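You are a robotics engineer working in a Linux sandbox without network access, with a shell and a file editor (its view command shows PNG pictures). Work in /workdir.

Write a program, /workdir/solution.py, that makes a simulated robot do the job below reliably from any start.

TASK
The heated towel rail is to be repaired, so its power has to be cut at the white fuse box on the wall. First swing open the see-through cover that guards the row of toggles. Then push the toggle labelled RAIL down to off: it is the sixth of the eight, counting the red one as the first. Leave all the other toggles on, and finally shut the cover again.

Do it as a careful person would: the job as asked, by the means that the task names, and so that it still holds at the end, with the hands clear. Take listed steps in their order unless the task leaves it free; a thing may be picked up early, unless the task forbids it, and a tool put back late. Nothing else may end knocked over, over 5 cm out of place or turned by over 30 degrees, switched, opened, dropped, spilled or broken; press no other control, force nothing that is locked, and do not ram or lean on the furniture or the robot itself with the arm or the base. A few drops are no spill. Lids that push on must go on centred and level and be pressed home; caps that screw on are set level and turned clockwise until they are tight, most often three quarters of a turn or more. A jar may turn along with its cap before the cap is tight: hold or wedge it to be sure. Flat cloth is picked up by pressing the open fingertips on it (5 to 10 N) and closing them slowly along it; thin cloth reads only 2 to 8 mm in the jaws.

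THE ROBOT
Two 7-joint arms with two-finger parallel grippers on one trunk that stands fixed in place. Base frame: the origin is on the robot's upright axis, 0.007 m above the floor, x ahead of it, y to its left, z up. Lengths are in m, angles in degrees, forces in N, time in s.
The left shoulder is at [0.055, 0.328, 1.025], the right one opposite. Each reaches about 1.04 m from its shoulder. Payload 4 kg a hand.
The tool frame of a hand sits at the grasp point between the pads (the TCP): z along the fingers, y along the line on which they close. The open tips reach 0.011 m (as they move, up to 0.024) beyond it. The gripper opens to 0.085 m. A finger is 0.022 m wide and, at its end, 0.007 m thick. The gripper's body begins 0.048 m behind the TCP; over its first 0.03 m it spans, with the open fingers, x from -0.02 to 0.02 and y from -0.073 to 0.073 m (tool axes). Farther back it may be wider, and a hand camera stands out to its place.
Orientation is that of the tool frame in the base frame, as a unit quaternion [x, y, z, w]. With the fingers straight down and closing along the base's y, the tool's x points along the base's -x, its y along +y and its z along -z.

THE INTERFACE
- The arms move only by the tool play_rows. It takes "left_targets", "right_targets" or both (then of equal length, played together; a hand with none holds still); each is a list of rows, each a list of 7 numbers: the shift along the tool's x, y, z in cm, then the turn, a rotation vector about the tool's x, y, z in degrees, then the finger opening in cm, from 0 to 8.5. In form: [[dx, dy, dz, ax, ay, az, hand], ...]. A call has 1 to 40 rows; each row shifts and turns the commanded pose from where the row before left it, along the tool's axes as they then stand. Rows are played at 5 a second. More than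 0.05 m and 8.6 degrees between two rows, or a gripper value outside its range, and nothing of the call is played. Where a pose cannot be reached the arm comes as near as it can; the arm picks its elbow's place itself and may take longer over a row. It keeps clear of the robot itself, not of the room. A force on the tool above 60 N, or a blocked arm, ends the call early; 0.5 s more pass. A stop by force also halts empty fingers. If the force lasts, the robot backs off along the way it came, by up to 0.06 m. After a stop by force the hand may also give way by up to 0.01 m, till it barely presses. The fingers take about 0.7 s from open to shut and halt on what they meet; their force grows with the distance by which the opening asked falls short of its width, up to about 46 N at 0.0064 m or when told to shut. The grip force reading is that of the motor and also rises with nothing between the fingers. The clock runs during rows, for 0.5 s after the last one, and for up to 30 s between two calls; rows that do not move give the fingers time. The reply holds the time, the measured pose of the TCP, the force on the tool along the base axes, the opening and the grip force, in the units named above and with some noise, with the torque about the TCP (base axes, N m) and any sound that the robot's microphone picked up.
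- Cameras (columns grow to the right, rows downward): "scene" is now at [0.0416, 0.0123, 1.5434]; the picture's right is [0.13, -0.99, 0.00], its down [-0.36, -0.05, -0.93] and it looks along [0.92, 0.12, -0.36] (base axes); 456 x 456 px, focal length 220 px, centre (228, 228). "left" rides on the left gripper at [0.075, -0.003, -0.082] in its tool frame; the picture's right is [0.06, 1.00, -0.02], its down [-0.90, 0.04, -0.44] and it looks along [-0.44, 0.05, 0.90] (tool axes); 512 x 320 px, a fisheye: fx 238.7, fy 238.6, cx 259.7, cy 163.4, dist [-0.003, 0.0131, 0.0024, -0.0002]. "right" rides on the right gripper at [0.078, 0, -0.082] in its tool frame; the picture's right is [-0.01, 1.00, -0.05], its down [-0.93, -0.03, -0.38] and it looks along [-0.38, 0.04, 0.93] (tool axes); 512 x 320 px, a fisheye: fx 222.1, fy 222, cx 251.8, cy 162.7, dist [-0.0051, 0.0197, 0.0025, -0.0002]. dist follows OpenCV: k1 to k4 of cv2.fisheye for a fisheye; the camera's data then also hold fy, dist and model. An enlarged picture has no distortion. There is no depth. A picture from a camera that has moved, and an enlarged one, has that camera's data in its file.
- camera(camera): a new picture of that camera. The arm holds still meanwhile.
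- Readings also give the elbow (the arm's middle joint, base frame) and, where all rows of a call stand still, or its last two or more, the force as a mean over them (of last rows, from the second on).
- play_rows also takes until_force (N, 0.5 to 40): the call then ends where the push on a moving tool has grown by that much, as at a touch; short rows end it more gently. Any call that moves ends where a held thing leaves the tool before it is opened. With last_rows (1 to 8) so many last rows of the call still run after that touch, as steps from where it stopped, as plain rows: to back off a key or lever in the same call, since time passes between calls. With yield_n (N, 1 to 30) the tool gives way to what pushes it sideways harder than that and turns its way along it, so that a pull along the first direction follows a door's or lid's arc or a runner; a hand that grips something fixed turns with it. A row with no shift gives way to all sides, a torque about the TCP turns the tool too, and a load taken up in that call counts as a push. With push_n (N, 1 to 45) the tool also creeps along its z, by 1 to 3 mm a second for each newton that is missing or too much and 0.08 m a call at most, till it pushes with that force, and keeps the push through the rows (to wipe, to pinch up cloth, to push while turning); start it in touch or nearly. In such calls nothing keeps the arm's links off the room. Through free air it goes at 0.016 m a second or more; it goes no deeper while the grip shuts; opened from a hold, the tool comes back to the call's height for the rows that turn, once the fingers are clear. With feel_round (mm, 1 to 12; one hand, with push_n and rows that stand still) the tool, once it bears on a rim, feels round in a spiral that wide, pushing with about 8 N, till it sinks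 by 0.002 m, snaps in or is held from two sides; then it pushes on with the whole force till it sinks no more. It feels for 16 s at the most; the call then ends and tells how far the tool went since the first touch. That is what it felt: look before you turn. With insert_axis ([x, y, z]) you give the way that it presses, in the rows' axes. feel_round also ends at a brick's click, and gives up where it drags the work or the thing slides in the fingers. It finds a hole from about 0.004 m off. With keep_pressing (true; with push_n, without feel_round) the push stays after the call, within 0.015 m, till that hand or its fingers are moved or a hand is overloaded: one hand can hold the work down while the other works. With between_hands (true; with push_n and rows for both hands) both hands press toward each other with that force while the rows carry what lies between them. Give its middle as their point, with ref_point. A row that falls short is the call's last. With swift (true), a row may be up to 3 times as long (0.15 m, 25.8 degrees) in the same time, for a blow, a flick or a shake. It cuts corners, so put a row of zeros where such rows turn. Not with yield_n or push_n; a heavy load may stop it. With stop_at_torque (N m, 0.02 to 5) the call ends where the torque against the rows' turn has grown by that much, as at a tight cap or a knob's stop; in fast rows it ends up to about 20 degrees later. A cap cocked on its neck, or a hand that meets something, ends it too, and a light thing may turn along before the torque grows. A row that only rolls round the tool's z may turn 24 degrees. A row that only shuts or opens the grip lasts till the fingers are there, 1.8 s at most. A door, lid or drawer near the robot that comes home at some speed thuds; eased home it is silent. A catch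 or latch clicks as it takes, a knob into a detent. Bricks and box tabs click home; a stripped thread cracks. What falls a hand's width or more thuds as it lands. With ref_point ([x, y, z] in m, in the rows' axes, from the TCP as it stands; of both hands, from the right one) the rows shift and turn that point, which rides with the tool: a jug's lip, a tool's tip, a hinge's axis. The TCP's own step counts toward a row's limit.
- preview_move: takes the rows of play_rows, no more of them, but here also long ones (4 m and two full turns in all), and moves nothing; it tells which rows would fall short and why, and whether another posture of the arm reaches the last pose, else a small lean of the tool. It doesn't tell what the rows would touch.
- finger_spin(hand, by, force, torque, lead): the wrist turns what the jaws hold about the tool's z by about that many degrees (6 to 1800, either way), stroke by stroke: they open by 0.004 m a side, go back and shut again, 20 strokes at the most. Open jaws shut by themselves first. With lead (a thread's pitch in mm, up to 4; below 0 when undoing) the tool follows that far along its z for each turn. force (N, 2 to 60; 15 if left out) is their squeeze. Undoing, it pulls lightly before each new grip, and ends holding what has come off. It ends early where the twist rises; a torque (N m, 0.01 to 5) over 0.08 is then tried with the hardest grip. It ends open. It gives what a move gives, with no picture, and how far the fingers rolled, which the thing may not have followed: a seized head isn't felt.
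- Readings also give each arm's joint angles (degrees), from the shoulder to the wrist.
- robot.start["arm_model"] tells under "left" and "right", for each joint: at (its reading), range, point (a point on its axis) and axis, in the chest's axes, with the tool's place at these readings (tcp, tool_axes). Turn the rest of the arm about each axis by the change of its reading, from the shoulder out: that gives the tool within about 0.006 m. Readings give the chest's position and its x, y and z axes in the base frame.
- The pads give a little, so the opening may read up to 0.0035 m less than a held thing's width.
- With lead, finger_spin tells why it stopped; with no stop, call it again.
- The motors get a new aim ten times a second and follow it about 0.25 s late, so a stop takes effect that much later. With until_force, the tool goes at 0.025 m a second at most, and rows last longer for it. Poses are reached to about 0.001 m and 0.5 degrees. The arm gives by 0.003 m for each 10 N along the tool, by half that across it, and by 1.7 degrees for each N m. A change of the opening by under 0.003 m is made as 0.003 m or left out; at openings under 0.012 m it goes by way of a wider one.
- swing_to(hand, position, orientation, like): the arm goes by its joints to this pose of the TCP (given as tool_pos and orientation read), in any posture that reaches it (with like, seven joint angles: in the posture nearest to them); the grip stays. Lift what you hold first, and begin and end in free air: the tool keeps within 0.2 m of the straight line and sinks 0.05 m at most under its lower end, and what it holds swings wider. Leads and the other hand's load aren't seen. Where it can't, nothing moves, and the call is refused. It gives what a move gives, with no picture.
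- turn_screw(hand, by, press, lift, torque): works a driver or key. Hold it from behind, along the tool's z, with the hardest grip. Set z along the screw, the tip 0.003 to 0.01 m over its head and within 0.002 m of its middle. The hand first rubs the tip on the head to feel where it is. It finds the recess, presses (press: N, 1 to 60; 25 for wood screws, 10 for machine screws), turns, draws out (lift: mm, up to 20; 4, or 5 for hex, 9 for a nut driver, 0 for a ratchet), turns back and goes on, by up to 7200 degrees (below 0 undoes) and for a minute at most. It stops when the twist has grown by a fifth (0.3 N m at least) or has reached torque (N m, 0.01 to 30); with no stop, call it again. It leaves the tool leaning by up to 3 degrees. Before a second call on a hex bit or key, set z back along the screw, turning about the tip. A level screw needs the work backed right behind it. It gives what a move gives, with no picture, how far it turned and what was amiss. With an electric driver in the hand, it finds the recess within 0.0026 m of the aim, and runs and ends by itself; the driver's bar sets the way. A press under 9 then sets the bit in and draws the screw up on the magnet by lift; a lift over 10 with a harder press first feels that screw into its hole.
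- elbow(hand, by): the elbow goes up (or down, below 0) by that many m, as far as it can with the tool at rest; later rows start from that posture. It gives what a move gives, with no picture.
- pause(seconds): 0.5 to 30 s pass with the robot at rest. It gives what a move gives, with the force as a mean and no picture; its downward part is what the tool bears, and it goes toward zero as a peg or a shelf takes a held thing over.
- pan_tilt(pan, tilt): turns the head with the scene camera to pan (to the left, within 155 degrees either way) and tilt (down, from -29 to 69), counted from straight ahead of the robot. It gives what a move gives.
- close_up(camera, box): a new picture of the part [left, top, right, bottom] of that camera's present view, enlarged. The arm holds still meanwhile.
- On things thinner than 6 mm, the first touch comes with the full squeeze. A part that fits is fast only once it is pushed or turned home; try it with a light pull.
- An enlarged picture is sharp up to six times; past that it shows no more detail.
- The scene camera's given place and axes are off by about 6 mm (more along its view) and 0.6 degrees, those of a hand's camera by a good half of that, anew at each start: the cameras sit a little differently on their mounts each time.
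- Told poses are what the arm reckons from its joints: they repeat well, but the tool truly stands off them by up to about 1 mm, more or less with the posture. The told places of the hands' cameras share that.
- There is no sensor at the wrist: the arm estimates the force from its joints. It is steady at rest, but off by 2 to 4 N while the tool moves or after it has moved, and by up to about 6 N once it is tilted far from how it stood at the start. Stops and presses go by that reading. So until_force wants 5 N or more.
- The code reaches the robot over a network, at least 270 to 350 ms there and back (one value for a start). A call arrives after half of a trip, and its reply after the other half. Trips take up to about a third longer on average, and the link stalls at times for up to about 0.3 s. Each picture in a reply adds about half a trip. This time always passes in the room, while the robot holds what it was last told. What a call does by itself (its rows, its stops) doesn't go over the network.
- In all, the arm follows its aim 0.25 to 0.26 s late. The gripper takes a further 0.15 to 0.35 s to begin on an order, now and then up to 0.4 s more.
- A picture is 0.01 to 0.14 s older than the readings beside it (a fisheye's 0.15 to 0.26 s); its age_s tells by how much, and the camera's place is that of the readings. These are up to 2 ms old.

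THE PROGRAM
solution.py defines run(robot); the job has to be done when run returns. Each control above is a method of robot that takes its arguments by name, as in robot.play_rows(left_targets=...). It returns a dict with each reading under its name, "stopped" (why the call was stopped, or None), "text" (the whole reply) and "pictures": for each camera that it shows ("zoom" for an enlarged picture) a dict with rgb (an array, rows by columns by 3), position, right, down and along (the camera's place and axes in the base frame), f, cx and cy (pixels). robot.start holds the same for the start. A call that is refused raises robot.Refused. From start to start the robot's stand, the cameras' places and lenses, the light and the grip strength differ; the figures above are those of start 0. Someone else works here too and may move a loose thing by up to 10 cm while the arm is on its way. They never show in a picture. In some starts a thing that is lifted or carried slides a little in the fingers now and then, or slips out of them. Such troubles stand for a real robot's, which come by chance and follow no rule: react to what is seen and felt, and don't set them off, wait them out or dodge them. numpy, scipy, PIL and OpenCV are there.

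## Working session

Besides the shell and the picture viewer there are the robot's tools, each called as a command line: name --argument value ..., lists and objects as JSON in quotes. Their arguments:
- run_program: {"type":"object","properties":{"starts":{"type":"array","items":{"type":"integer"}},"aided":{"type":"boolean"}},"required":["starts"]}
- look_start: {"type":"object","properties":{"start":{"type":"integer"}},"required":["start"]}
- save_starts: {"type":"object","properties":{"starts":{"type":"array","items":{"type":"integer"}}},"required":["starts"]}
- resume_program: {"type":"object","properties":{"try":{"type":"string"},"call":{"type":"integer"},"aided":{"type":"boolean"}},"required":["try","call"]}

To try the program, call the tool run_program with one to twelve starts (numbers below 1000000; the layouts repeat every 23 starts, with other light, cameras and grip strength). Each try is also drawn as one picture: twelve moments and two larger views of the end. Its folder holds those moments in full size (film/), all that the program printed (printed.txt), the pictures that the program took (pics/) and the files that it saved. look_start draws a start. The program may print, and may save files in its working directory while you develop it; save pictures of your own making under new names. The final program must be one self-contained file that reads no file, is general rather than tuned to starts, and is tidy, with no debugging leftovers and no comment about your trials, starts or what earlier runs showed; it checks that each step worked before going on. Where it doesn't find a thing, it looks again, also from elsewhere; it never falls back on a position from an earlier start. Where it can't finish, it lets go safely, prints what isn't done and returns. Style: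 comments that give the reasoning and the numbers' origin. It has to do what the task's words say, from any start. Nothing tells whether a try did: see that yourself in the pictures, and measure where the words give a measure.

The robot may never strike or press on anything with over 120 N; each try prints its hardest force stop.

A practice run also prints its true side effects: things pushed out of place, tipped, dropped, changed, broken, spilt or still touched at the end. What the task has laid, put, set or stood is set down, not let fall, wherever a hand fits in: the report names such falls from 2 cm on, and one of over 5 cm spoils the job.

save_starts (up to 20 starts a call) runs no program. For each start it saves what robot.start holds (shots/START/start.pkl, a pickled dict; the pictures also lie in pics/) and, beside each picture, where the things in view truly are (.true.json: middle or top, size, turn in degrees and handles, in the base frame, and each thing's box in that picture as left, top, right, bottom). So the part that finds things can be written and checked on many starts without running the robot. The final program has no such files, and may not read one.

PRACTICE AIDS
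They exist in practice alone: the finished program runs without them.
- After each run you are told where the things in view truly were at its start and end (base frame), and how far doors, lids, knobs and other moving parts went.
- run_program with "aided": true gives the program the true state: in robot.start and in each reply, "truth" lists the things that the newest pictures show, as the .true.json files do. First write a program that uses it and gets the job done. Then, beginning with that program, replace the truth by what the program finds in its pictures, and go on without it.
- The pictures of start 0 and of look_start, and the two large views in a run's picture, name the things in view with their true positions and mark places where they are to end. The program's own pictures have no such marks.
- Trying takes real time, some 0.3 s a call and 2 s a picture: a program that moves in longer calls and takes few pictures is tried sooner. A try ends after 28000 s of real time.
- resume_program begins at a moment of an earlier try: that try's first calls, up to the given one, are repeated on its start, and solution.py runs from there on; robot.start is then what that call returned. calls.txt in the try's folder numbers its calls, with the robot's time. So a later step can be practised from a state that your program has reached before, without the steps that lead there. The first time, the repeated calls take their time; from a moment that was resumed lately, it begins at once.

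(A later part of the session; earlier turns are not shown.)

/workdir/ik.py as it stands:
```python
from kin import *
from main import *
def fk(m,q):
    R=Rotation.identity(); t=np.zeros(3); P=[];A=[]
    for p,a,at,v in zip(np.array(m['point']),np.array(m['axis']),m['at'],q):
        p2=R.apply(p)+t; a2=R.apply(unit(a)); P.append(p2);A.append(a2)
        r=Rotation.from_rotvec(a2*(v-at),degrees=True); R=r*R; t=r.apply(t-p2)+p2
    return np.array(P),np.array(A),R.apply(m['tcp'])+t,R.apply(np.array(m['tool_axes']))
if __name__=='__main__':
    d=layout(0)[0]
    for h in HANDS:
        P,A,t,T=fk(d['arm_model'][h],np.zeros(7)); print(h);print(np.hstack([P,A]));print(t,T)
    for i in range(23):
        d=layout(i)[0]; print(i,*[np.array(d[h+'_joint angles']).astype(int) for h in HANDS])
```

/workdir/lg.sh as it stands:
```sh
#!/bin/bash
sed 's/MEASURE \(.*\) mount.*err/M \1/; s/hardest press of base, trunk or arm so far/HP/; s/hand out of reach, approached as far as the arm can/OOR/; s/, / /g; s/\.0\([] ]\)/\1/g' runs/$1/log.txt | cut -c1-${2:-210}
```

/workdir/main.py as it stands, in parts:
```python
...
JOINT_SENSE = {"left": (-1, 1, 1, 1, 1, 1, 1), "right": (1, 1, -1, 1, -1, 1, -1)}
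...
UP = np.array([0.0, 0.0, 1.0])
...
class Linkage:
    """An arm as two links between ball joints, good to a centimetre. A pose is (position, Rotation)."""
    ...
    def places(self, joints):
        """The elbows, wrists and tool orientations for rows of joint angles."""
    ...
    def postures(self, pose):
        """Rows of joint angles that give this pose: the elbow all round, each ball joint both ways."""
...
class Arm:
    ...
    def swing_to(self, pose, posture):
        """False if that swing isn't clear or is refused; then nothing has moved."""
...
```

```bash
cd /workdir && cat main.py > solution.py && cat >> solution.py <<'E'
def run(robot):
    import pickle
    r=robot.start; P0=r['right_tool_pos'];Q=r['right_orientation'];q0=r['right_joint angles']
    L=Linkage.__new__(Linkage); L.shoulder=np.array([.06,-.335,1.025]);L.upper,L.fore,L.hand=.421,.314,.31;L.sense=np.array(JOINT_SENSE['right'])
    def t(q,like=0,tag=''):
        q=np.array(q,float); e,w,T=L.places(q[None]); p=w[0]+T[0].apply(L.hand*UP)
        try:
            r=robot.swing_to(hand='right',position=p.tolist(),orientation=T[0].as_quat().tolist(),**({} if like is None else {'like':(q+like).tolist()}))
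            print(tag,q.astype(int),'ok',np.round(r['right_joint angles']).astype(int))
            r=robot.swing_to(hand='right',position=P0,orientation=Q,like=q0)
            if abs(np.array(r['right_joint angles'])-q0).max()>3: print('back',r['right_joint angles'])
        except robot.Refused as e: print(tag,q.astype(int),e)
    a=[45,62,11,32,119,72,-47]
    t(a);t(a);t(a,None,'nolike');t(a,np.array(q0)-a,'likenow')
    t([48,62,14,56,117,65,-58]);t([48,44,14,32,117,65,-58]);t([48,62,14,32,117,65,-58]);t([48,44,14,56,119,72,-47])
    Pq=L.postures((np.array(P0),Rotation.from_quat(Q)))[:36]; k=np.abs(Pq-q0).sum(1).argmin()
    for d in (-2,2,4,7): t(Pq[(k+d)%36],0,'swivel')
E
./lg.sh 012_start4 | grep -E 'dq [2-9][0-9]|dq 1[0-9][0-9]' -B1
```

```text
M left True 0.2s n 89 scale 1.054 fin [-1.3 -3.6 0.9] hinge [-2.1 -1.3 0.9]
  S l t 28.9 [170 240 -64] q [-30 31 -46 80 64 -42 -103] dq 73 el [353 762 -106] 15.0
--
TOGGLE 0.69 0.57 1.05 1.05 1.08 -1.12 1.06 1.05
  S l t 207.1 [39 567 -77] q [-74 16 -49 62 -40 58 -38] dq 127 el [473 856 -65] 90.9
--
COVER scene 0.2s 91.6 true 90.9 score 0.73 next 0.62
  S l t 215.7 [-15 561 -35] q [-75 33 -79 54 -11 45 -48] dq 72 el [389 924 -113] 90.9
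--
COVER scene 0.2s 91.6 true 90.9 score 0.76 next 0.63
  S l t 224.8 [-52 556 0] q [-63 31 -52 46 -43 47 -28] dq 118 el [372 880 -107] 90.9
```

resume_program --try "012_start21" --call 41

```text
start 21: the program ran to its end; ended at 178 s after 23 calls; force stops 0; side effects: none; picture: runs/014_start21/film.png
truly, at the start (base frame, m): fuse box cover middle [0.92, -0.113, 1.497], turned to 10.0 degrees (shut 0.0, open 110.0); key safe door middle [0.596, -0.422, 1.392], turned to 0.0 degrees (shut 0.0, open 110.0); shoe dryer timer middle [0.573, -0.246, 0.816], turned to 0.0 degrees (shut 0.0, open 180.0); wind-up torch switch middle [0.642, -0.329, 0.856], slid to 0.0 (shut 0.0, open 0.015); wind-up torch middle [0.673, -0.366, 0.828], turned -140.0 degrees; torch crank middle [0.703, -0.402, 0.867], turned to -0.0 degrees (shut 0.0, open 360.0); key safe right wheel middle [0.539, -0.464, 1.526], turned to 0.0 degrees (shut 0.0, open 324.0)
truly, at the end (base frame, m): fuse box cover middle [0.92, -0.113, 1.497], turned to 10.0 degrees (shut 0.0, open 110.0); towel rail breaker middle [0.897, -0.2, 1.486], slid to 0.0145 (shut 0.0, open 0.015); laundry breaker middle [0.936, -0.168, 1.486], slid to 0.0145 (shut 0.0, open 0.015); store sockets breaker middle [0.859, -0.232, 1.486], slid to 0.0145 (shut 0.0, open 0.015); bench sockets breaker middle [0.974, -0.136, 1.486], slid to 0.0145 (shut 0.0, open 0.015); boiler breaker middle [0.82, -0.264, 1.486], slid to 0.0145 (shut 0.0, open 0.015); lights breaker middle [1.012, -0.104, 1.486], slid to 0.0145 (shut 0.0, open 0.015); rcd switch middle [1.051, -0.073, 1.486], slid to 0.0145 (shut 0.0, open 0.015); rcd test button middle [1.056, -0.079, 1.549], slid to -0.0 (shut 0.0,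 open 0.003); main switch middle [1.089, -0.041, 1.486], slid to 0.0145 (shut 0.0, open 0.015); key safe left wheel middle [0.651, -0.371, 1.526], turned to 0.0 degrees (shut 0.0, open 324.0); key safe door middle [0.596, -0.422, 1.392], turned to 0.0 degrees (shut 0.0, open 110.0)
truly, parts that move: fuse box cover turns from 0 (shut) to 110 (open) degrees: 10 at the start, 10 to 10 on the way, 10 at the end; key safe door turns from 0 (shut) to 110 (open) degrees: 0 at the start, 0 to 0 on the way, 0 at the end; shoe dryer timer turns from 0 (shut) to 180 (open) degrees: 0 at the start, 0 to 0 on the way, 0 at the end; wind-up torch switch slides from 0 (shut) to 15 (open) mm: 0 at the start, 0 to 0 on the way, 0 at the end; torch crank turns from 0 (shut) to 360 (open) degrees: -0 at the start, -0 to -0 on the way, -0 at the end; key safe right wheel turns from 0 (shut) to 324 (open) degrees: 0 at the start, 0 to 0 on the way, 0 at the end; towel rail breaker slides from 0 (shut) to 15 (open) mm: 14.5 at the start, 14.5 to 14.5 on the way, 14.5 at the end; laundry breaker slides from 0 (shut) to 15 (open) mm: 14.5 at the start, 14.5 to 14.5 on the way, 14.5 at the end
 [ 45  62  11  32 119  72 -47] ok [ 44  61   7  34 -57 -73 133]
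 [ 45  62  11  32 119  72 -47] ok [ 44  61  10  33 120  72 -48]
nolike [ 45  62  11  32 119  72 -47] ok [ 45  61  10  34 120  72 -48]
likenow [ 45  62  11  32 119  72 -47] it found no way there; nothing moved
 [ 48  62  14  56 117  65 -58] ok [ 48  62  15  57 117  65 -59]
 [ 48  44  14  32 117  65 -58] ok [ 48  43  16  34 116  64 -59]
 [ 48  62  14  32 117  65 -58] ok [ 48  61  15  34 117  65 -59]
 [ 48  44  14  56 119  72 -47] ok [ 48  43  15  57 118  71 -48]
swivel [ 58  48  38  55 102  56 -62] ok [ 58  47  38  57 104  56 -63]
swivel [ 37  45 -13  55 132  74 -51] ok [ 36  45 -15  56 134  75 -52]
swivel [ 27  48 -38  55 147  81 -43] ok [ 29  48 -34  55 145  80 -45]
swivel [ 19  58 -70  55 171  87 -28] ok [ 32  46 -24  56 139  78 -49]
```

```bash
cd /workdir && wc -l main.py && sed -n 1,420p main.py
```

```text
969 main.py
"""Cut the towel rail's power: open the fuse box's cover, push toggle six down, shut the cover.

The box is found by its row of eight dark slots, the first with a red toggle and the second with
a blue one. Only its proportions are taken as known. Its place, heading and size, and the way the
cameras sit on their mounts, are fitted to the slots' edges in pictures from the head and hands.

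The cover's handle is an upright fin. It is pinched by its top and bottom, so that it can pivot
between the pads: no arm here could turn with the cover all the way. The box hangs at the edge of
the arms' reach, so each stroke goes to the arm that reaches it, with a hand-over where needed.
"""
import contextlib
import copy

import cv2
import numpy as np
from scipy import ndimage
from scipy.optimize import least_squares
from scipy.spatial.transform import Rotation

# The box's proportions, triangulated from pictures, in mm at scale 1. Axes: u to the right along
# the wall, n out of it, z up; the origin lies on the hinge, level with the handle's middle.
SLOT_U = 43.3 + 48.0 * np.arange(8)
RAIL = 5                                    # the sixth toggle, the red one being the first
FACE_N = -20.5                              # the breakers' faces, in which the slots lie
SLOT_HALF, SLOT_TOP, SLOT_BOTTOM = 11.0, -2.8, -32.8
TOGGLE_TIP_N, TOGGLE_HALF_WIDTH, TOGGLE_HALF_HEIGHT = -10.0, 9.0, 5.0
ON_Z, OFF_Z = -10.8, -24.8                  # a toggle's middle at the two ends of its slide
FIN = ((401, 2, -20), (411, 26, 20), 3.0)   # opposite corners and edge radius; turns with the cover
TRAY = ((2, -26, -82), (418, 2, 82), 3.0)   # the see-through cover itself
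FIN_PIVOT = (406.0, 15.5, 0.0)              # the middle of the patch that the pads hold
SMALLEST_SCALE = 0.9                        # sizes vary by 8 percent; the smallest box is the nearest

# The task's figures for how far the told camera poses are off (mm along the picture's right, down
# and along, then degrees about them): by the mount, and anew in each posture of an arm.
MOUNT_SIGMA = {"scene": np.array([6, 6, 10, 0.6, 0.6, 0.6]),
               "left": np.array([3.5, 3.5, 5, 0.35, 0.35, 0.35]),
               "right": np.array([3.5, 3.5, 5, 0.35, 0.35, 0.35])}
POSTURE_SIGMA = np.array([0.4, 0.4, 0.4, 0.05, 0.05, 0.05])

# The hand, in m and tool axes. It works level, closing up and down, its camera to the left (+x).
HANDS = ("left", "right")
PINCH = np.array([-0.0035, 0.0, 0.0115])    # 10 mm behind the tips; off centre, to clear the cover's edge
PAD_CORNER = np.array([-0.011, 0.0, 0.023])  # the corner of the nearly shut tips that is nearest the wall
FIN_JAWS, TOGGLE_JAWS, WIDE_JAWS = 0.068, 0.026, 0.085
LEAST_SLACK = 0.007                         # of the arm's full stretch: the elbow stays bent by 16 degrees
HAND_CLEARANCE = 0.12                       # in a swing: the open gripper's half width, and 45 mm to spare
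ELBOW_CLEARANCE = 0.34                      # off the wall, from which a boiler or a cupboard juts 0.25 m
NECK_CLEARANCE = 0.18                       # off the robot's upright axis

# From the arm model: at zero an arm stands upright, its joints turning about z and y by turns.
JOINT_SENSE = {"left": (-1, 1, 1, 1, 1, 1, 1), "right": (1, 1, -1, 1, -1, 1, -1)}
TOOL_AT_ZERO = Rotation.from_euler("z", 180, degrees=True)

# Angles in degrees. A heading is the fingers' direction, from square to the wall toward the hinge.
MAX_HEADING = 50.0      # beyond it the gripper's body nears whatever hangs beside the box
MAX_LEAN = 108.0        # heading + cover angle; at about 115 the fingers' sides meet the cover's edge
WIDE_OPEN = 95.0        # past a right angle, yet well short of the hinge's stop
OPEN_ENOUGH = 75.0      # from here on a hand and its camera pass the cover on their way to the toggle
NEARLY_SHUT = 2.5       # the last 18 mm, round the catch, go slowly
SHUT_WITHIN = 0.8       # 6 mm at the handle: more than the errors of sight and feel, less than the catch

# Of the cover's outline, clutter such as the breakers' rims accounts for up to a half.
FAIR_MATCH, SURE_MATCH = 0.5, 0.58

UP = np.array([0.0, 0.0, 1.0])


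class Trouble(Exception):
    """A step could not be done."""


# ---------------------------------------------------------------------------------- geometry

def unit(v):
    return v / np.maximum(np.linalg.norm(v, axis=-1, keepdims=True), 1e-12)


def level(yaw):
    """Level unit vector(s) at that bearing."""
    a = np.radians(yaw)
    return np.stack([np.cos(a), np.sin(a), np.zeros_like(a)], axis=-1)


def bearing(v):
    return float(np.degrees(np.arctan2(v[1], v[0])))


def wall_axes(yaw):
    """Rows u, n, z for a wall (or several) that is faced squarely at that bearing."""
    right = level(yaw - 90.0)
    return np.stack([right, -level(yaw), np.broadcast_to(UP, right.shape)], axis=-2)


def tool_orientation(yaw, pitch=0.0, roll=0.0):
    """Fingers at that bearing and elevation; unrolled, the camera is on their left."""
    z = level(yaw) * np.cos(np.radians(pitch)) + UP * np.sin(np.radians(pitch))
    x = level(yaw + 90.0)
    return (Rotation.from_matrix(np.column_stack([x, np.cross(z, x), z]))
            * Rotation.from_euler("z", roll, degrees=True))


class Box:
    """Where the fuse box hangs and how large it is."""

    def __init__(self, hinge, yaw, scale):
        self.hinge, self.yaw, self.scale = np.asarray(hinge, float), float(yaw), float(scale)
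        self.out = -level(self.yaw)
        self.mm = self.scale / 1000.0

    def point(self, local, angle=0.0):
        """Base-frame place of model points; of the cover's, when it is open by that angle."""
        return self.hinge + self.mm * np.asarray(local, float) @ wall_axes(self.yaw - angle)

    def local(self, point, angle=0.0):
        return (point - self.hinge) @ wall_axes(self.yaw - angle).T / self.mm

    def cover_angle(self, fin_pivot):
        """The cover's angle that puts the fin's pivot at this place."""
        return bearing(self.local(fin_pivot)) - bearing(FIN_PIVOT)


# ------------------------------------------------------------------------------------ seeing

class View:
    """A picture with its camera."""

    def __init__(self, camera, picture):
        self.camera = camera
        self.position = np.array(picture["position"], float)
        self.axes = np.column_stack([picture["right"], picture["down"], picture["along"]])
        self.f, self.dist = picture["f"], picture.get("dist")
        self.centre = np.array([picture["cx"], picture["cy"]]) - 0.5    # as an array index
        self.size = np.array(picture["rgb"].shape[1::-1])
        # In logarithms a contrast is the same in any light and under any colour cast.
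        self.colour = cv2.GaussianBlur(np.log(picture["rgb"].astype(np.float32) + 10), (0, 0), 0.8)
        self.shade = self.colour.mean(axis=2)
        # Edges are placed in plain grey: the logarithm would draw them toward their dark side.
        self.grey = cv2.GaussianBlur(picture["rgb"].astype(np.float32).mean(axis=2), (0, 0), 0.7)

    def moved(self, by):
        """The same picture, its camera shifted (mm) and turned (degrees) in its own axes."""
        view = copy.copy(self)
        view.position = self.position + self.axes @ by[:3] / 1000.0
        view.axes = self.axes @ cv2.Rodrigues(np.radians(by[3:]))[0]
        return view

    def project(self, points):
        p = (points - self.position) @ self.axes
        xy = p[..., :2] / np.maximum(p[..., 2:], 1e-3)
        if self.dist is not None:
            theta = np.arctan(np.linalg.norm(xy, axis=-1, keepdims=True))
            xy = unit(xy) * theta * np.polyval([*self.dist[::-1], 1.0], theta ** 2)
        return self.centre + self.f * xy

    def ray(self, pixel):
        return unit(self.axes @ np.append((pixel - self.centre) / self.f, 1.0))

    def shows(self, pixels):
        return ((pixels >= 3) & (pixels <= self.size - 4)).all(axis=-1)


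def sample(image, pixels, order=1):
    return ndimage.map_coordinates(image, [pixels[..., 1], pixels[..., 0]], order=order, mode="nearest")


def row_score(view, hinges, yaws, scale):
    """For each guess at the box, 0 to 1: are the eight slots darker than the faces round them?"""
    # A slot's middle, then the face below, above and on both sides of it.
    spots = [(0, -19), (0, -41), (0, 5), (-16.5, -29), (16.5, -29)]
    probes = np.array([(u + du, FACE_N, z) for u in SLOT_U for du, z in spots]) * scale / 1000.0
    pixels = view.project(hinges[:, None] + probes @ wall_axes(yaws)).reshape(len(hinges), 8, -1, 2)
    shade = sample(view.shade, pixels)
    contrast = np.maximum(shade[..., 1:].min(axis=-1) - shade[..., 0], 0.0)
    # Behind the cover a slot is about half as bright as its face: a contrast of 0.7.
    return (np.tanh(contrast / 0.4) * view.shows(pixels).all(axis=-1)).mean(axis=1)


def find_row(view, scale):
    """Search a whole picture for the toggles: from each red spot, try all headings and distances."""
    def tint(a, b):
        ratio = view.colour[..., a] - view.colour[..., b]
        return ratio - cv2.blur(ratio, (61, 61))

    red, blue = tint(0, 1), cv2.dilate(tint(2, 0), np.ones((5, 5)))
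    labels, count = ndimage.label(red > 0.18)       # half of what the red toggle shows through the cover
    strength = ndimage.maximum(red, labels, np.arange(1, count + 1)) if count else []
    # These steps move the row's far end by less than a quarter of a slot.
    slants, distances = (g.ravel() for g in np.meshgrid(np.arange(-74.0, 75.0, 2.0),
                                                        np.geomspace(0.2, 1.7, 180)))
    toggle_n = (FACE_N + TOGGLE_TIP_N) / 2
    first = np.array([SLOT_U[0], toggle_n, ON_Z]) * scale / 1000.0
    found, best = None, 0.5
    for label in np.argsort(strength)[::-1][:15] + 1:
        ray = view.ray(np.array(ndimage.center_of_mass(red, labels, label))[::-1])
        yaws = bearing(ray) + slants
        hinges = view.position + distances[:, None] * ray - first @ wall_axes(yaws)
        scores = row_score(view, hinges, yaws, scale)
        box = Box(hinges[scores.argmax()], yaws[scores.argmax()], scale)
        second = view.project(box.point([(SLOT_U[1], toggle_n, ON_Z)]))
        if scores.max() > best and sample(blue, second)[0] > 0.15:
            found, best = box, scores.max()
    return found


def snap_to_row(view, box):
    """Slide a nearly right box along the wall onto the slots, by less than half their pitch."""
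    steps = np.arange(-20.0, 21.0, 2.0)
    hinges = box.point([(u, 0.0, z) for u in steps for z in steps])
    scores = row_score(view, hinges, np.full(len(hinges), box.yaw), box.scale)
    return Box(hinges[scores >= 0.9 * scores.max()].mean(axis=0), box.yaw, box.scale)


class SlotEdges:
    """Points on the slots' rims, each with the dark-to-light step that one picture shows near it."""

    def __init__(self, view, box, within):
        rim = [(du, SLOT_BOTTOM, 0, -1) for du in (-7, 0, 7)]
        rim += [(side * SLOT_HALF, z, side, 0) for side in (-1, 1) for z in (-30, -27, -24)]
        if box.local(view.position)[2] > ON_Z:      # from below, the toggles hide the top rims
            rim += [(du, SLOT_TOP, 0, 1) for du in (-7, 0, 7)]
        points = np.array([(u + du, FACE_N, z) for u in SLOT_U for du, z, _, _ in rim])
        outward = np.array([(du, 0, dz) for _, _, du, dz in rim] * len(SLOT_U))
        pixels = view.project(box.point(points))
        along = unit(view.project(box.point(points + outward[:, ::-1])) - pixels)
        across = view.project(box.point(points + outward)) - pixels
        across -= along * (across * along).sum(axis=1, keepdims=True)
        normals = unit(across)
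        reach = np.maximum(within * np.linalg.norm(across, axis=1), 1.5)
        line = pixels[:, None] + normals[:, None] * np.outer(reach, np.linspace(-1, 1, 61))[..., None]
        light, dark = (sum(sample(view.grey, line + (side * normals + k * along)[:, None], order=3)
                           for k in (-1, 0, 1)) / 3 for side in (0.7, -0.7))
        step = light - dark
        peak = step.argmax(axis=1)
        good = view.shows(pixels) & (step.max(axis=1) > 5.0) & (peak > 0) & (peak < 60)   # 5: over the grain
        self.tried = len(points)
        self.points, self.normals = points[good], normals[good]
        self.pixels = line[np.arange(len(peak)), peak][good]

    def misses(self, view, box):
        """How far the model's rims lie from the steps, in pixels."""
        return ((view.project(box.point(self.points)) - self.pixels) * self.normals).sum(axis=1)

    def residuals(self, view, box, sigma=0.5):
        """The misses under a Cauchy loss: glare, the fin and the fingers make false steps."""
        r = self.misses(view, box) / sigma
        return np.sign(r) * np.sqrt(np.log1p(r * r))


def trace_slots(view, box):
    """The slots' edges in one picture, closing in from a rough box; None if they aren't there."""
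    freedom = np.array([50.0, 50.0, 50.0, 3.0, 3.0, 3.0])      # as rough as find_row may be
    x = np.zeros(6)
    for within, sigma in ((8.0, 1.5), (4.0, 0.7), (2.5, 0.5)):
        edges = SlotEdges(view.moved(x * freedom), box, within)
        x = least_squares(lambda y: np.append(edges.residuals(view.moved(y * freedom), box, sigma), y),
                          x, max_nfev=40).x
    fits = np.abs(edges.misses(view.moved(x * freedom), box)) < 0.8
    edges.points, edges.normals, edges.pixels = edges.points[fits], edges.normals[fits], edges.pixels[fits]
    return edges if fits.sum() >= 0.45 * edges.tried else None


def adjust(box, traced):
    """Fit the box and the cameras' mounts to all (view, edges). Also gives the worst view's miss."""
    cameras = list(MOUNT_SIGMA)
    # The box is left nearly free. One picture can't tell its size, so it keeps the one given.
    sigma = np.concatenate([[0.5, 0.5, 0.5, 30.0, 0.3 if len(traced) > 1 else 1e-6],
                            *MOUNT_SIGMA.values(), np.tile(POSTURE_SIGMA, len(traced))])

    def unpack(x):
        y = x * sigma
        offsets = y[5:].reshape(-1, 6)
        fitted = Box(box.hinge + y[:3], box.yaw + y[3], box.scale + y[4])
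        mounts = dict(zip(cameras, offsets))
        misses = [edges.misses(view.moved(mounts[view.camera] + posture), fitted)
                  for (view, edges), posture in zip(traced, offsets[len(cameras):])]
        return fitted, mounts, misses

    x = least_squares(lambda y: np.concatenate([*(m / 0.5 for m in unpack(y)[2]), y]),
                      np.zeros(len(sigma)), method="lm").x
    fitted, mounts, misses = unpack(x)
    return fitted, mounts, max(np.sqrt(np.mean(m ** 2)) for m in misses)


def outline(block, eye, spacing):
    """Points on a rounded block's outline as seen from the eye, with the outline's direction."""
    low, high, radius = np.array(block[0]) + block[2], np.array(block[1]) - block[2], block[2]
    points, directions = [], []
    for axis, a, b in ((0, 1, 2), (1, 0, 2), (2, 0, 1)):
        count = max(int((high[axis] - low[axis]) / spacing), 1)
        for at_a, sees_a in ((low[a], eye[a] < low[a]), (high[a], eye[a] > high[a])):
            for at_b, sees_b in ((low[b], eye[b] < low[b]), (high[b], eye[b] > high[b])):
                if sees_a != sees_b:        # an edge between a seen and a hidden face
                    edge = np.empty((count, 3))
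                    edge[:, axis] = np.linspace(low[axis], high[axis], 2 * count + 1)[1::2]
                    edge[:, a], edge[:, b] = at_a, at_b
                    bulge = unit(np.cross(np.eye(3)[axis], edge[0] - eye))
                    points.append(edge + radius * bulge * np.sign(bulge @ (edge[0] - (low + high) / 2)))
                    directions.append(np.tile(np.eye(3)[axis], (count, 1)))
    if not points:
        return np.empty((0, 3)), np.empty((0, 3))
    return np.concatenate(points), np.concatenate(directions)


def cover_scores(view, box, angles):
    """For each angle, 0 to 1: how much of the fin's and the tray's outline lies on like edges."""
    smooth = cv2.GaussianBlur(view.grey, (0, 0), 1.0)
    gx, gy = (cv2.Sobel(smooth, cv2.CV_32F, *d) / (8 * (cv2.blur(smooth, (15, 15)) + 10))
              for d in ((1, 0), (0, 1)))
    # White on off-white: an edge counts from a slope of one percent a pixel on.
    edges = cv2.Canny((gx * 1e4).astype(np.int16), (gy * 1e4).astype(np.int16), 60, 120, L2gradient=True)
    distance, nearest = ndimage.distance_transform_edt(edges == 0, return_indices=True)
    normal = np.arctan2(gy, gx)[tuple(nearest)]
    # Away from the slots the fit is good to about 3 mm: so far the outline may slide, at a small cost.
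    slides = np.array([(right, down) for right in range(-3, 4) for down in range(-3, 4)])
    discount = 1.0 - 0.012 * (slides ** 2).sum(axis=1)
    scores = []
    for angle in angles:
        eye = box.local(view.position, angle)
        pixels_per_mm = view.f / np.linalg.norm(eye - FIN_PIVOT)
        score = 0.0
        for block, spacing, weight in ((FIN, 2.0, 0.6), (TRAY, 5.0, 0.4)):
            points, directions = outline(block, eye, spacing)
            pixels = view.project(box.point(points, angle))
            along = view.project(box.point(points + directions, angle)) - pixels
            seen = view.shows(pixels)
            pixels, along = pixels[seen] + pixels_per_mm * slides[:, None], along[seen]
            alike = np.sin(sample(normal, pixels, order=0) - np.arctan2(along[:, 1], along[:, 0])) ** 16
            near = np.exp(-0.5 * (sample(distance, pixels) / max(1.2, 0.8 * pixels_per_mm)) ** 2)
            # A few points at the picture's rim mustn't pass for a whole outline.
            score = score + weight * (alike * near).sum(axis=1) / max(seen.sum(), 35)
        scores.append((score * discount).max())
    return np.array(scores)


def toggle_reading(view, box, index):
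    """Above 0 if the toggle looks on, below 0 if off; near 0 if this view can't tell.

    Black on black shows only from aslant, where the toggle's tip juts out over the light face.
    """
    eye = box.local(view.position)
    side = np.sign(SLOT_U[index] - eye[0])
    shades = []
    for z in (ON_Z, OFF_Z):
        tip = np.array([SLOT_U[index] + side * TOGGLE_HALF_WIDTH, TOGGLE_TIP_N, z])
        behind = eye + (tip - eye) * (FACE_N - eye[1]) / (tip[1] - eye[1])
        behind[0] = (behind[0] + SLOT_U[index] + side * SLOT_HALF) / 2
        strip = behind + np.outer([-2, -1, 0, 1, 2], UP)
        shades.append(sample(view.shade, view.project(box.point(strip))).mean())
    return shades[1] - shades[0]


class Sight:
    """Takes the pictures and keeps what they tell of the box and of the cameras."""

    def __init__(self, robot):
        self.robot = robot
        self.box = None
        self.traced = []
        self.mounts = {camera: np.zeros(6) for camera in MOUNT_SIGMA}

    def count(self, camera):
        return sum(view.camera == camera for view, _ in self.traced)

    def whole(self, camera):
        return View(camera, self.robot.camera(camera=camera)["pictures"][camera])

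    def enlarged(self, whole, middle, half):
        half = min(half, whole.size.min() / 2)
        middle = np.clip(middle, half, whole.size - half)
        frame = [int(v) for v in (*(middle - half), *(middle + half))]
        return View(whole.camera, self.robot.close_up(camera=whole.camera, box=frame)["pictures"]["zoom"])

    def look_at(self, camera, points, margin=1.1):
        whole = self.whole(camera)
        pixels = whole.moved(self.mounts[camera]).project(points)
        half = max(margin * np.ptp(pixels, axis=0).max() / 2, whole.size.max() / 12)    # sharp to six times
        return self.enlarged(whole, (pixels.min(axis=0) + pixels.max(axis=0)) / 2, half)

    def look_at_row(self, camera, margin=1.1):
        return self.look_at(camera, self.box.point([(u, FACE_N, z) for u in (0, 420) for z in (-60, 30)]),
                            margin)

    def search(self):
        """Find the box with the head: tile by tile from the middle out, then turned elsewhere."""
        pan, tilt = self.robot.start["head pan, tilt"]
        for turn in (0, 25, -25, 70, -70):
            if turn:
                self.robot.pan_tilt(pan=float(np.clip(pan + turn, -150, 150)), tilt=tilt)
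            whole = self.whole("scene")
            # Within the arms' reach the row spans under a fifth of the picture, the tiles' overlap.
            half = whole.size.min() / 5
            tiles = [(i, j) for i in (0, 0.75, -0.75, 1.5, -1.5) for j in (0, -1.2, 1.2)]
            for tile in sorted(tiles, key=np.linalg.norm):
                view = self.enlarged(whole, whole.size / 2 + half * np.array(tile), half)
                self.box = find_row(view, SMALLEST_SCALE)
                if self.box is not None and self.measure("scene"):
                    return
        raise Trouble("the fuse box was not found")

    def measure(self, camera):
        """Add a picture of the row to the fit; False if it doesn't show the row or doesn't agree."""
        sized = len(self.traced) > 1        # till then the box may hang a fifth farther off
        view = self.look_at_row(camera, 1.1 if sized or camera == "scene" else 1.6)
        rough = snap_to_row(view, self.box) if sized else find_row(view, self.box.scale)
        edges = None if rough is None else trace_slots(view, rough)
        if edges is None:
            return False
        box, mounts, miss = adjust(self.box, self.traced + [(view, edges)])
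        if miss > 0.7 or any(np.abs(mounts[c] / MOUNT_SIGMA[c]).max() > 4.5 for c in mounts):
            return False
        self.box, self.mounts = box, mounts
        self.traced.append((view, edges))
        return True

    def match_cover(self, camera, low, high):
        """The (score, angle) at which the cover fits this camera's picture best, between two angles."""
        angles = np.arange(max(low, -1.0), high, 0.1)
        corners = [(u, n, z) for u in (370, 430) for n in (-30, 30) for z in (-45, 45)]
        view = self.look_at(camera, np.concatenate([self.box.point(corners, a) for a in angles[::10]]))
        scores = cover_scores(view.moved(self.mounts[camera]), self.box, angles)
```

```bash
cd /workdir && cat dev.py && cat fake.py && cat lg.sh
```

```text
# ---- development wrapper: logs only
import pickle as _pk, time as _tm
_LOG=[]; _DATA=[]; _T={}
def _log(*a): _LOG.append(' '.join(str(x) for x in a))
def _r(v,n=1): return np.round(np.asarray(v,float),n).tolist()
class _Spy:
    def __init__(s,r): s._r=r; s.start=r.start; s.Refused=r.Refused; s._tr(r.start)
    def _tr(s,r):
        for x in r.get('truth') or []: _T[x['name']]=x
    def __getattr__(s,n):
        def f(**k):
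            try: r=getattr(s._r,n)(**k); s._tr(r)
            except s.Refused as e: _log('REFUSED',n,_r(k.get('like',0),0),str(e)[:200]); raise
            if n=='play_rows':
                h='left' if 'left_targets' in k else 'right'
                ex=[l[:110] for l in r['text'].split('\n') if not l.startswith(('left_','right_','clock','chest','head','left joints','right joints','stops so'))]
                b=_T.get('job').box
                _log('  ',h[0],len(k[h+'_targets']),k.get('until_force',''),'t',r['clock'],_r(b.local(np.array(r[h+'_tool_pos']))),'F',_r(wall_axes(b.yaw)@r[h+'_force'],0),'w',r[h+'_grip_width'],'q',[int(v) for v in r[h+'_joint angles']],'el',[int(v) for v in b.local(np.array(r[h+'_elbow']))],_now(),_T.get('towel rail breaker',{}).get('now'),*ex)
            if 'click' in r['text'] and 'keys' not in _T: _T['keys']=1; _log('KEYS',[(k,r[k]) for k in r if k not in s.start],r['text'].count('click'))
            if n=='swing_to':
                h=k['hand']; b=_T['job'].box
                ex=[l[:110] for l in r['text'].split('\n') if not l.startswith(('left_','right_','clock','chest','head','left joints','right joints','stops so'))]
                _log('  S',h[0],'t',r['clock'],[int(v) for v in b.local(np.array(r[h+'_tool_pos']))],'q',[int(v) for v in r[h+'_joint angles']],'dq',int(np.abs(np.array(r[h+'_joint angles'])-k['like']).max()),'el',[int(v) for v in b.local(np.array(r[h+'_elbow']))],_now(),*ex)
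            if n=='close_up': _T['pic']=(k['camera'],r['pictures']['zoom'])
            return r
        return f
def _now(): return _T.get('fuse box cover',{}).get('now')
def _true():
    c=_T.get('c0')
    if not c: return None
    h=np.array(c['handles'][0]);p=np.array(c['pivot'])
    return Box([p[0],p[1],h[2]],(bearing(h-p)+c['now']+92.25+180)%360-180,np.linalg.norm((h-p)[:2])/.4055)
def _wrap(o,n,after):
    g=getattr(o,n) if not isinstance(o,dict) else o[n]
    def f(*a,**k):
        t=_tm.process_time(); r=g(*a,**k); after(r,_tm.process_time()-t,*a); return r
    if isinstance(o,dict): o[n]=f
    else: setattr(o,n,f)
def _bx(b): return None if b is None else (b.hinge,b.yaw,b.scale)
def _m(r,t,s,cam):
    tb=_true(); _DATA.append(('measure',_T['pic'],r,_bx(s.box),_bx(tb)))
    _log('MEASURE',cam,r,'%.1fs'%t,'n',len(s.traced[-1][1].points) if r else '', 'scale %.3f'%s.box.scale,'mount',_r(s.mounts[cam],2),*(['err fin',_r(tb.local(s.box.point(FIN_PIVOT))-FIN_PIVOT),'hinge',_r(tb.local(s.box.hinge))] if tb else []))
def _c(r,t,view,box,angles):
    a=angles[r.argmax()]; far=abs(angles-a)>2
    _DATA.append(('cover',_T['pic'],(view.position,view.axes),_bx(box),angles,_now()))
    _log('COVER',view.camera,'%.1fs'%t,'%.1f'%a,'true',_now(),'score %.2f next %.2f'%(r.max(),r[far].max() if far.any() else 0))
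def _g(r,t,view,box,i):
    if i==0: _DATA.append(('toggle',_T['pic'],(view.position,view.axes),_bx(box))); _log('TOGGLE')
    _LOG[-1]+=' %.2f'%r
_wrap(Sight,'measure',_m); _wrap(globals(),'cover_scores',_c); _wrap(globals(),'toggle_reading',_g)
_wrap(Job,'__init__',lambda r,t,s,*a:_T.update(job=s))
_wrap(Job,'locate',lambda r,t,s:_log('SPANS','%.1fs'%t,{a.hand:_r(v) for a,v in s.spans.items()}))
_wrap(Job,'swing',lambda r,t,s,arm,end:_log('SWING',arm.hand,end,r,'felt %.1f'%s.angle,'true',_now()))
_wrap(Arm,'travel',lambda r,t,s,*a:r or _log('TRAVEL FAILED',s.hand))
_wrap(Job,'take_fin',lambda r,t,s,arm,end:_log('TAKE',arm.hand,r))
_wrap(Job,'push_toggle',lambda r,t,s,arm,gap:_log('PUSH',arm.hand,gap,r,'heading %.0f'%(bearing(arm.pose[1].apply(UP))-s.box.yaw),'pitch %.1f'%np.degrees(arm.pose[1].apply(UP)[2])))
_run=run
def run(robot):
    spy=_Spy(robot); _T['c0']=_T.get('fuse box cover')
    try: _run(spy)
    finally:
        open('log.txt','w').write('\n'.join(_LOG)+'\n'); _pk.dump(_DATA,open('data.pkl','wb'))
import sys,time
from ik import *
import main
import inspect,textwrap
exec(textwrap.dedent(inspect.getsource(Linkage.postures)).replace('360, 10','360, 1').replace('def postures','def fine'))
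class Fake:
    class Refused(Exception): pass
    def __init__(s,d): s.start=d; s.r=dict(d); s.r['stopped']=None; s.r['text']='click'; s.log=[]; s.L={h:Linkage(d,h) for h in HANDS}; s.worst=999; s.n=0; s.jump=0; s.el=9
    def set(s,h,q,p,R):
        s.r=dict(s.r); s.r[h+'_joint angles']=list(q); s.r[h+'_tool_pos']=list(p); s.r[h+'_orientation']=list(R.as_quat())
    def body(s,h,q):
        L=s.L[h]; e,w,T=L.places(np.array(q)[None]); t=w[0]+T[0].apply(L.hand*UP); a=s.job.arms[h=='right']
        return np.vstack([np.linspace(L.shoulder,e[0],12),np.linspace(e[0],w[0],9),np.linspace(w[0],t,9),t+T[0].apply(a.eye)])
    def chk(s,h,q):
        P=s.body(h,q); l=s.tb.local(P); o='left' if h=='right' else 'right'
        for k,lo,hi in ((0,(940,-70,-240),(1350,225,600)),(1,(500,-70,-210),(780,35,90))):
            s.gap[k]=min(s.gap[k],np.linalg.norm(l-np.clip(l,lo,hi),axis=1).min()*s.tb.scale)
        s.gap[2]=min(s.gap[2],1000*np.linalg.norm(P[:,None]-s.body(o,s.r[o+'_joint angles']),axis=2).min())
    def swing_to(s,hand,position,orientation,like):
        for q in np.linspace(s.r[hand+'_joint angles'],like,15): s.chk(hand,q)
        s.set(hand,like,position,Rotation.from_quat(orientation)); s.n+=1; s.log.append(('S',hand[0],np.array(like).astype(int))); return s.r
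    def play_rows(s,**k):
        h='left' if 'left_targets' in k else 'right'; m=s.start['arm_model'][h]
        p=np.array(s.r[h+'_tool_pos']);R=Rotation.from_quat(s.r[h+'_orientation']);q=np.array(s.r[h+'_joint angles'])
        if k.get('until_force',0)<=10:
          for row in k[h+'_targets']:
            p=p+R.apply(row[:3])/100; R=R*Rotation.from_rotvec(row[3:6],degrees=True)
            Q=fine(s.L[h],(p,R)); mg=(s.L[h].limits-abs(Q)).min(1); c=((Q-q)**2).sum(1)+1e6*(mg<0)+np.maximum(15-mg,0)**2
            q2=Q[c.argmin()]; s.jump=max(s.jump,abs(q2-q).max()); q=q2; s.chk(h,q)
            s.worst=min(s.worst,np.delete(s.L[h].limits-abs(q),3).min()); s.el=min(s.el,s.job.off_wall(s.L[h].places(q[None])[0][0]))
        s.set(h,q,p,R); s.r[h+'_grip_width']=max(k[h+'_targets'][-1][6]/100,.04); s.r['stopped']=k.get('until_force',0)>10; s.log.append(('r',h[0],q.astype(int))); return s.r
def go(i,v=False):
    d,p,R,yaw,now=layout(i); f=Fake(d); j=Job(f); f.job=j; tb=Box(p,yaw,R/.4055); e=np.array(d['pictures']['scene']['position']); cnt={'left':0,'right':0}
    S=j.sight; f.tb=tb; f.gap=np.full(3,999)
    S.search=lambda:setattr(S,'box',Box(e+(p-e)*.9/tb.scale,yaw,.9))
    def meas(c): cnt[c]+=1; S.box=tb; return True
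    S.measure=meas; S.count=lambda c:cnt[c]
    S.match_cover=lambda c,a,b:(.9,now if j.angle is None else (0. if j.angle<3 else j.angle)); S.toggles=lambda:np.array([1,1,1,1,1,-1,1,1])
    t=time.time()
    if v:
        g=Arm.may_swing
        def ms(self,posture):
            r=g(self,posture)
            if not r and sum(l[0]=='  no' for l in f.log[-3:])<3:
                e,w,T=self.links.places(np.linspace(self.joints,posture,25)); tp=w+T.apply(self.links.hand*UP); c=tp[-1]-tp[0]
                sh=np.clip((tp-tp[0])@c/max(c@c,1e-9),0,1); cam=tp+T.apply(self.eye)
                f.log.append(('  no',posture.astype(int),'dev %.2f sink %.3f el %.2f wall %.2f cover %.2f neck %.2f'%(np.linalg.norm(tp-tp[0]-np.outer(sh,c),axis=1).max(),tp[[0,-1],2].min()-tp[:,2].min(),j.off_wall(e).min(),min(j.off_wall(x).min() for x in (tp,w,cam)),min(j.off_cover(x).min() for x in (tp,w,cam)),min(np.linalg.norm(x[:,:2],axis=1).min() for x in (tp,w,e,cam)))))
            return r
        Arm.may_swing=ms
    try: j.locate();j.open_cover();j.switch_off();j.shut_cover(); res='ok'
    except Trouble as e: res=str(e)
    if v:
        for l in f.log: print(*l)
    return '%d %s swings %d %s margin %.0f elbow %.2f jump %.0f boiler,safe,arms %s'%(i,res,f.n,list(cnt.values()),f.worst,f.el,f.jump,f.gap)
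if __name__=='__main__':
    if len(sys.argv)>1: print(go(int(sys.argv[1]),True))
    else:
        from multiprocessing import Pool
        print('\n'.join(Pool(4).map(go,range(23))))
#!/bin/bash
sed 's/MEASURE \(.*\) mount.*err/M \1/; s/hardest press of base, trunk or arm so far/HP/; s/hand out of reach, approached as far as the arm can/OOR/; s/, / /g; s/\.0\([] ]\)/\1/g' runs/$1/log.txt | cut -c1-${2:-210}
```

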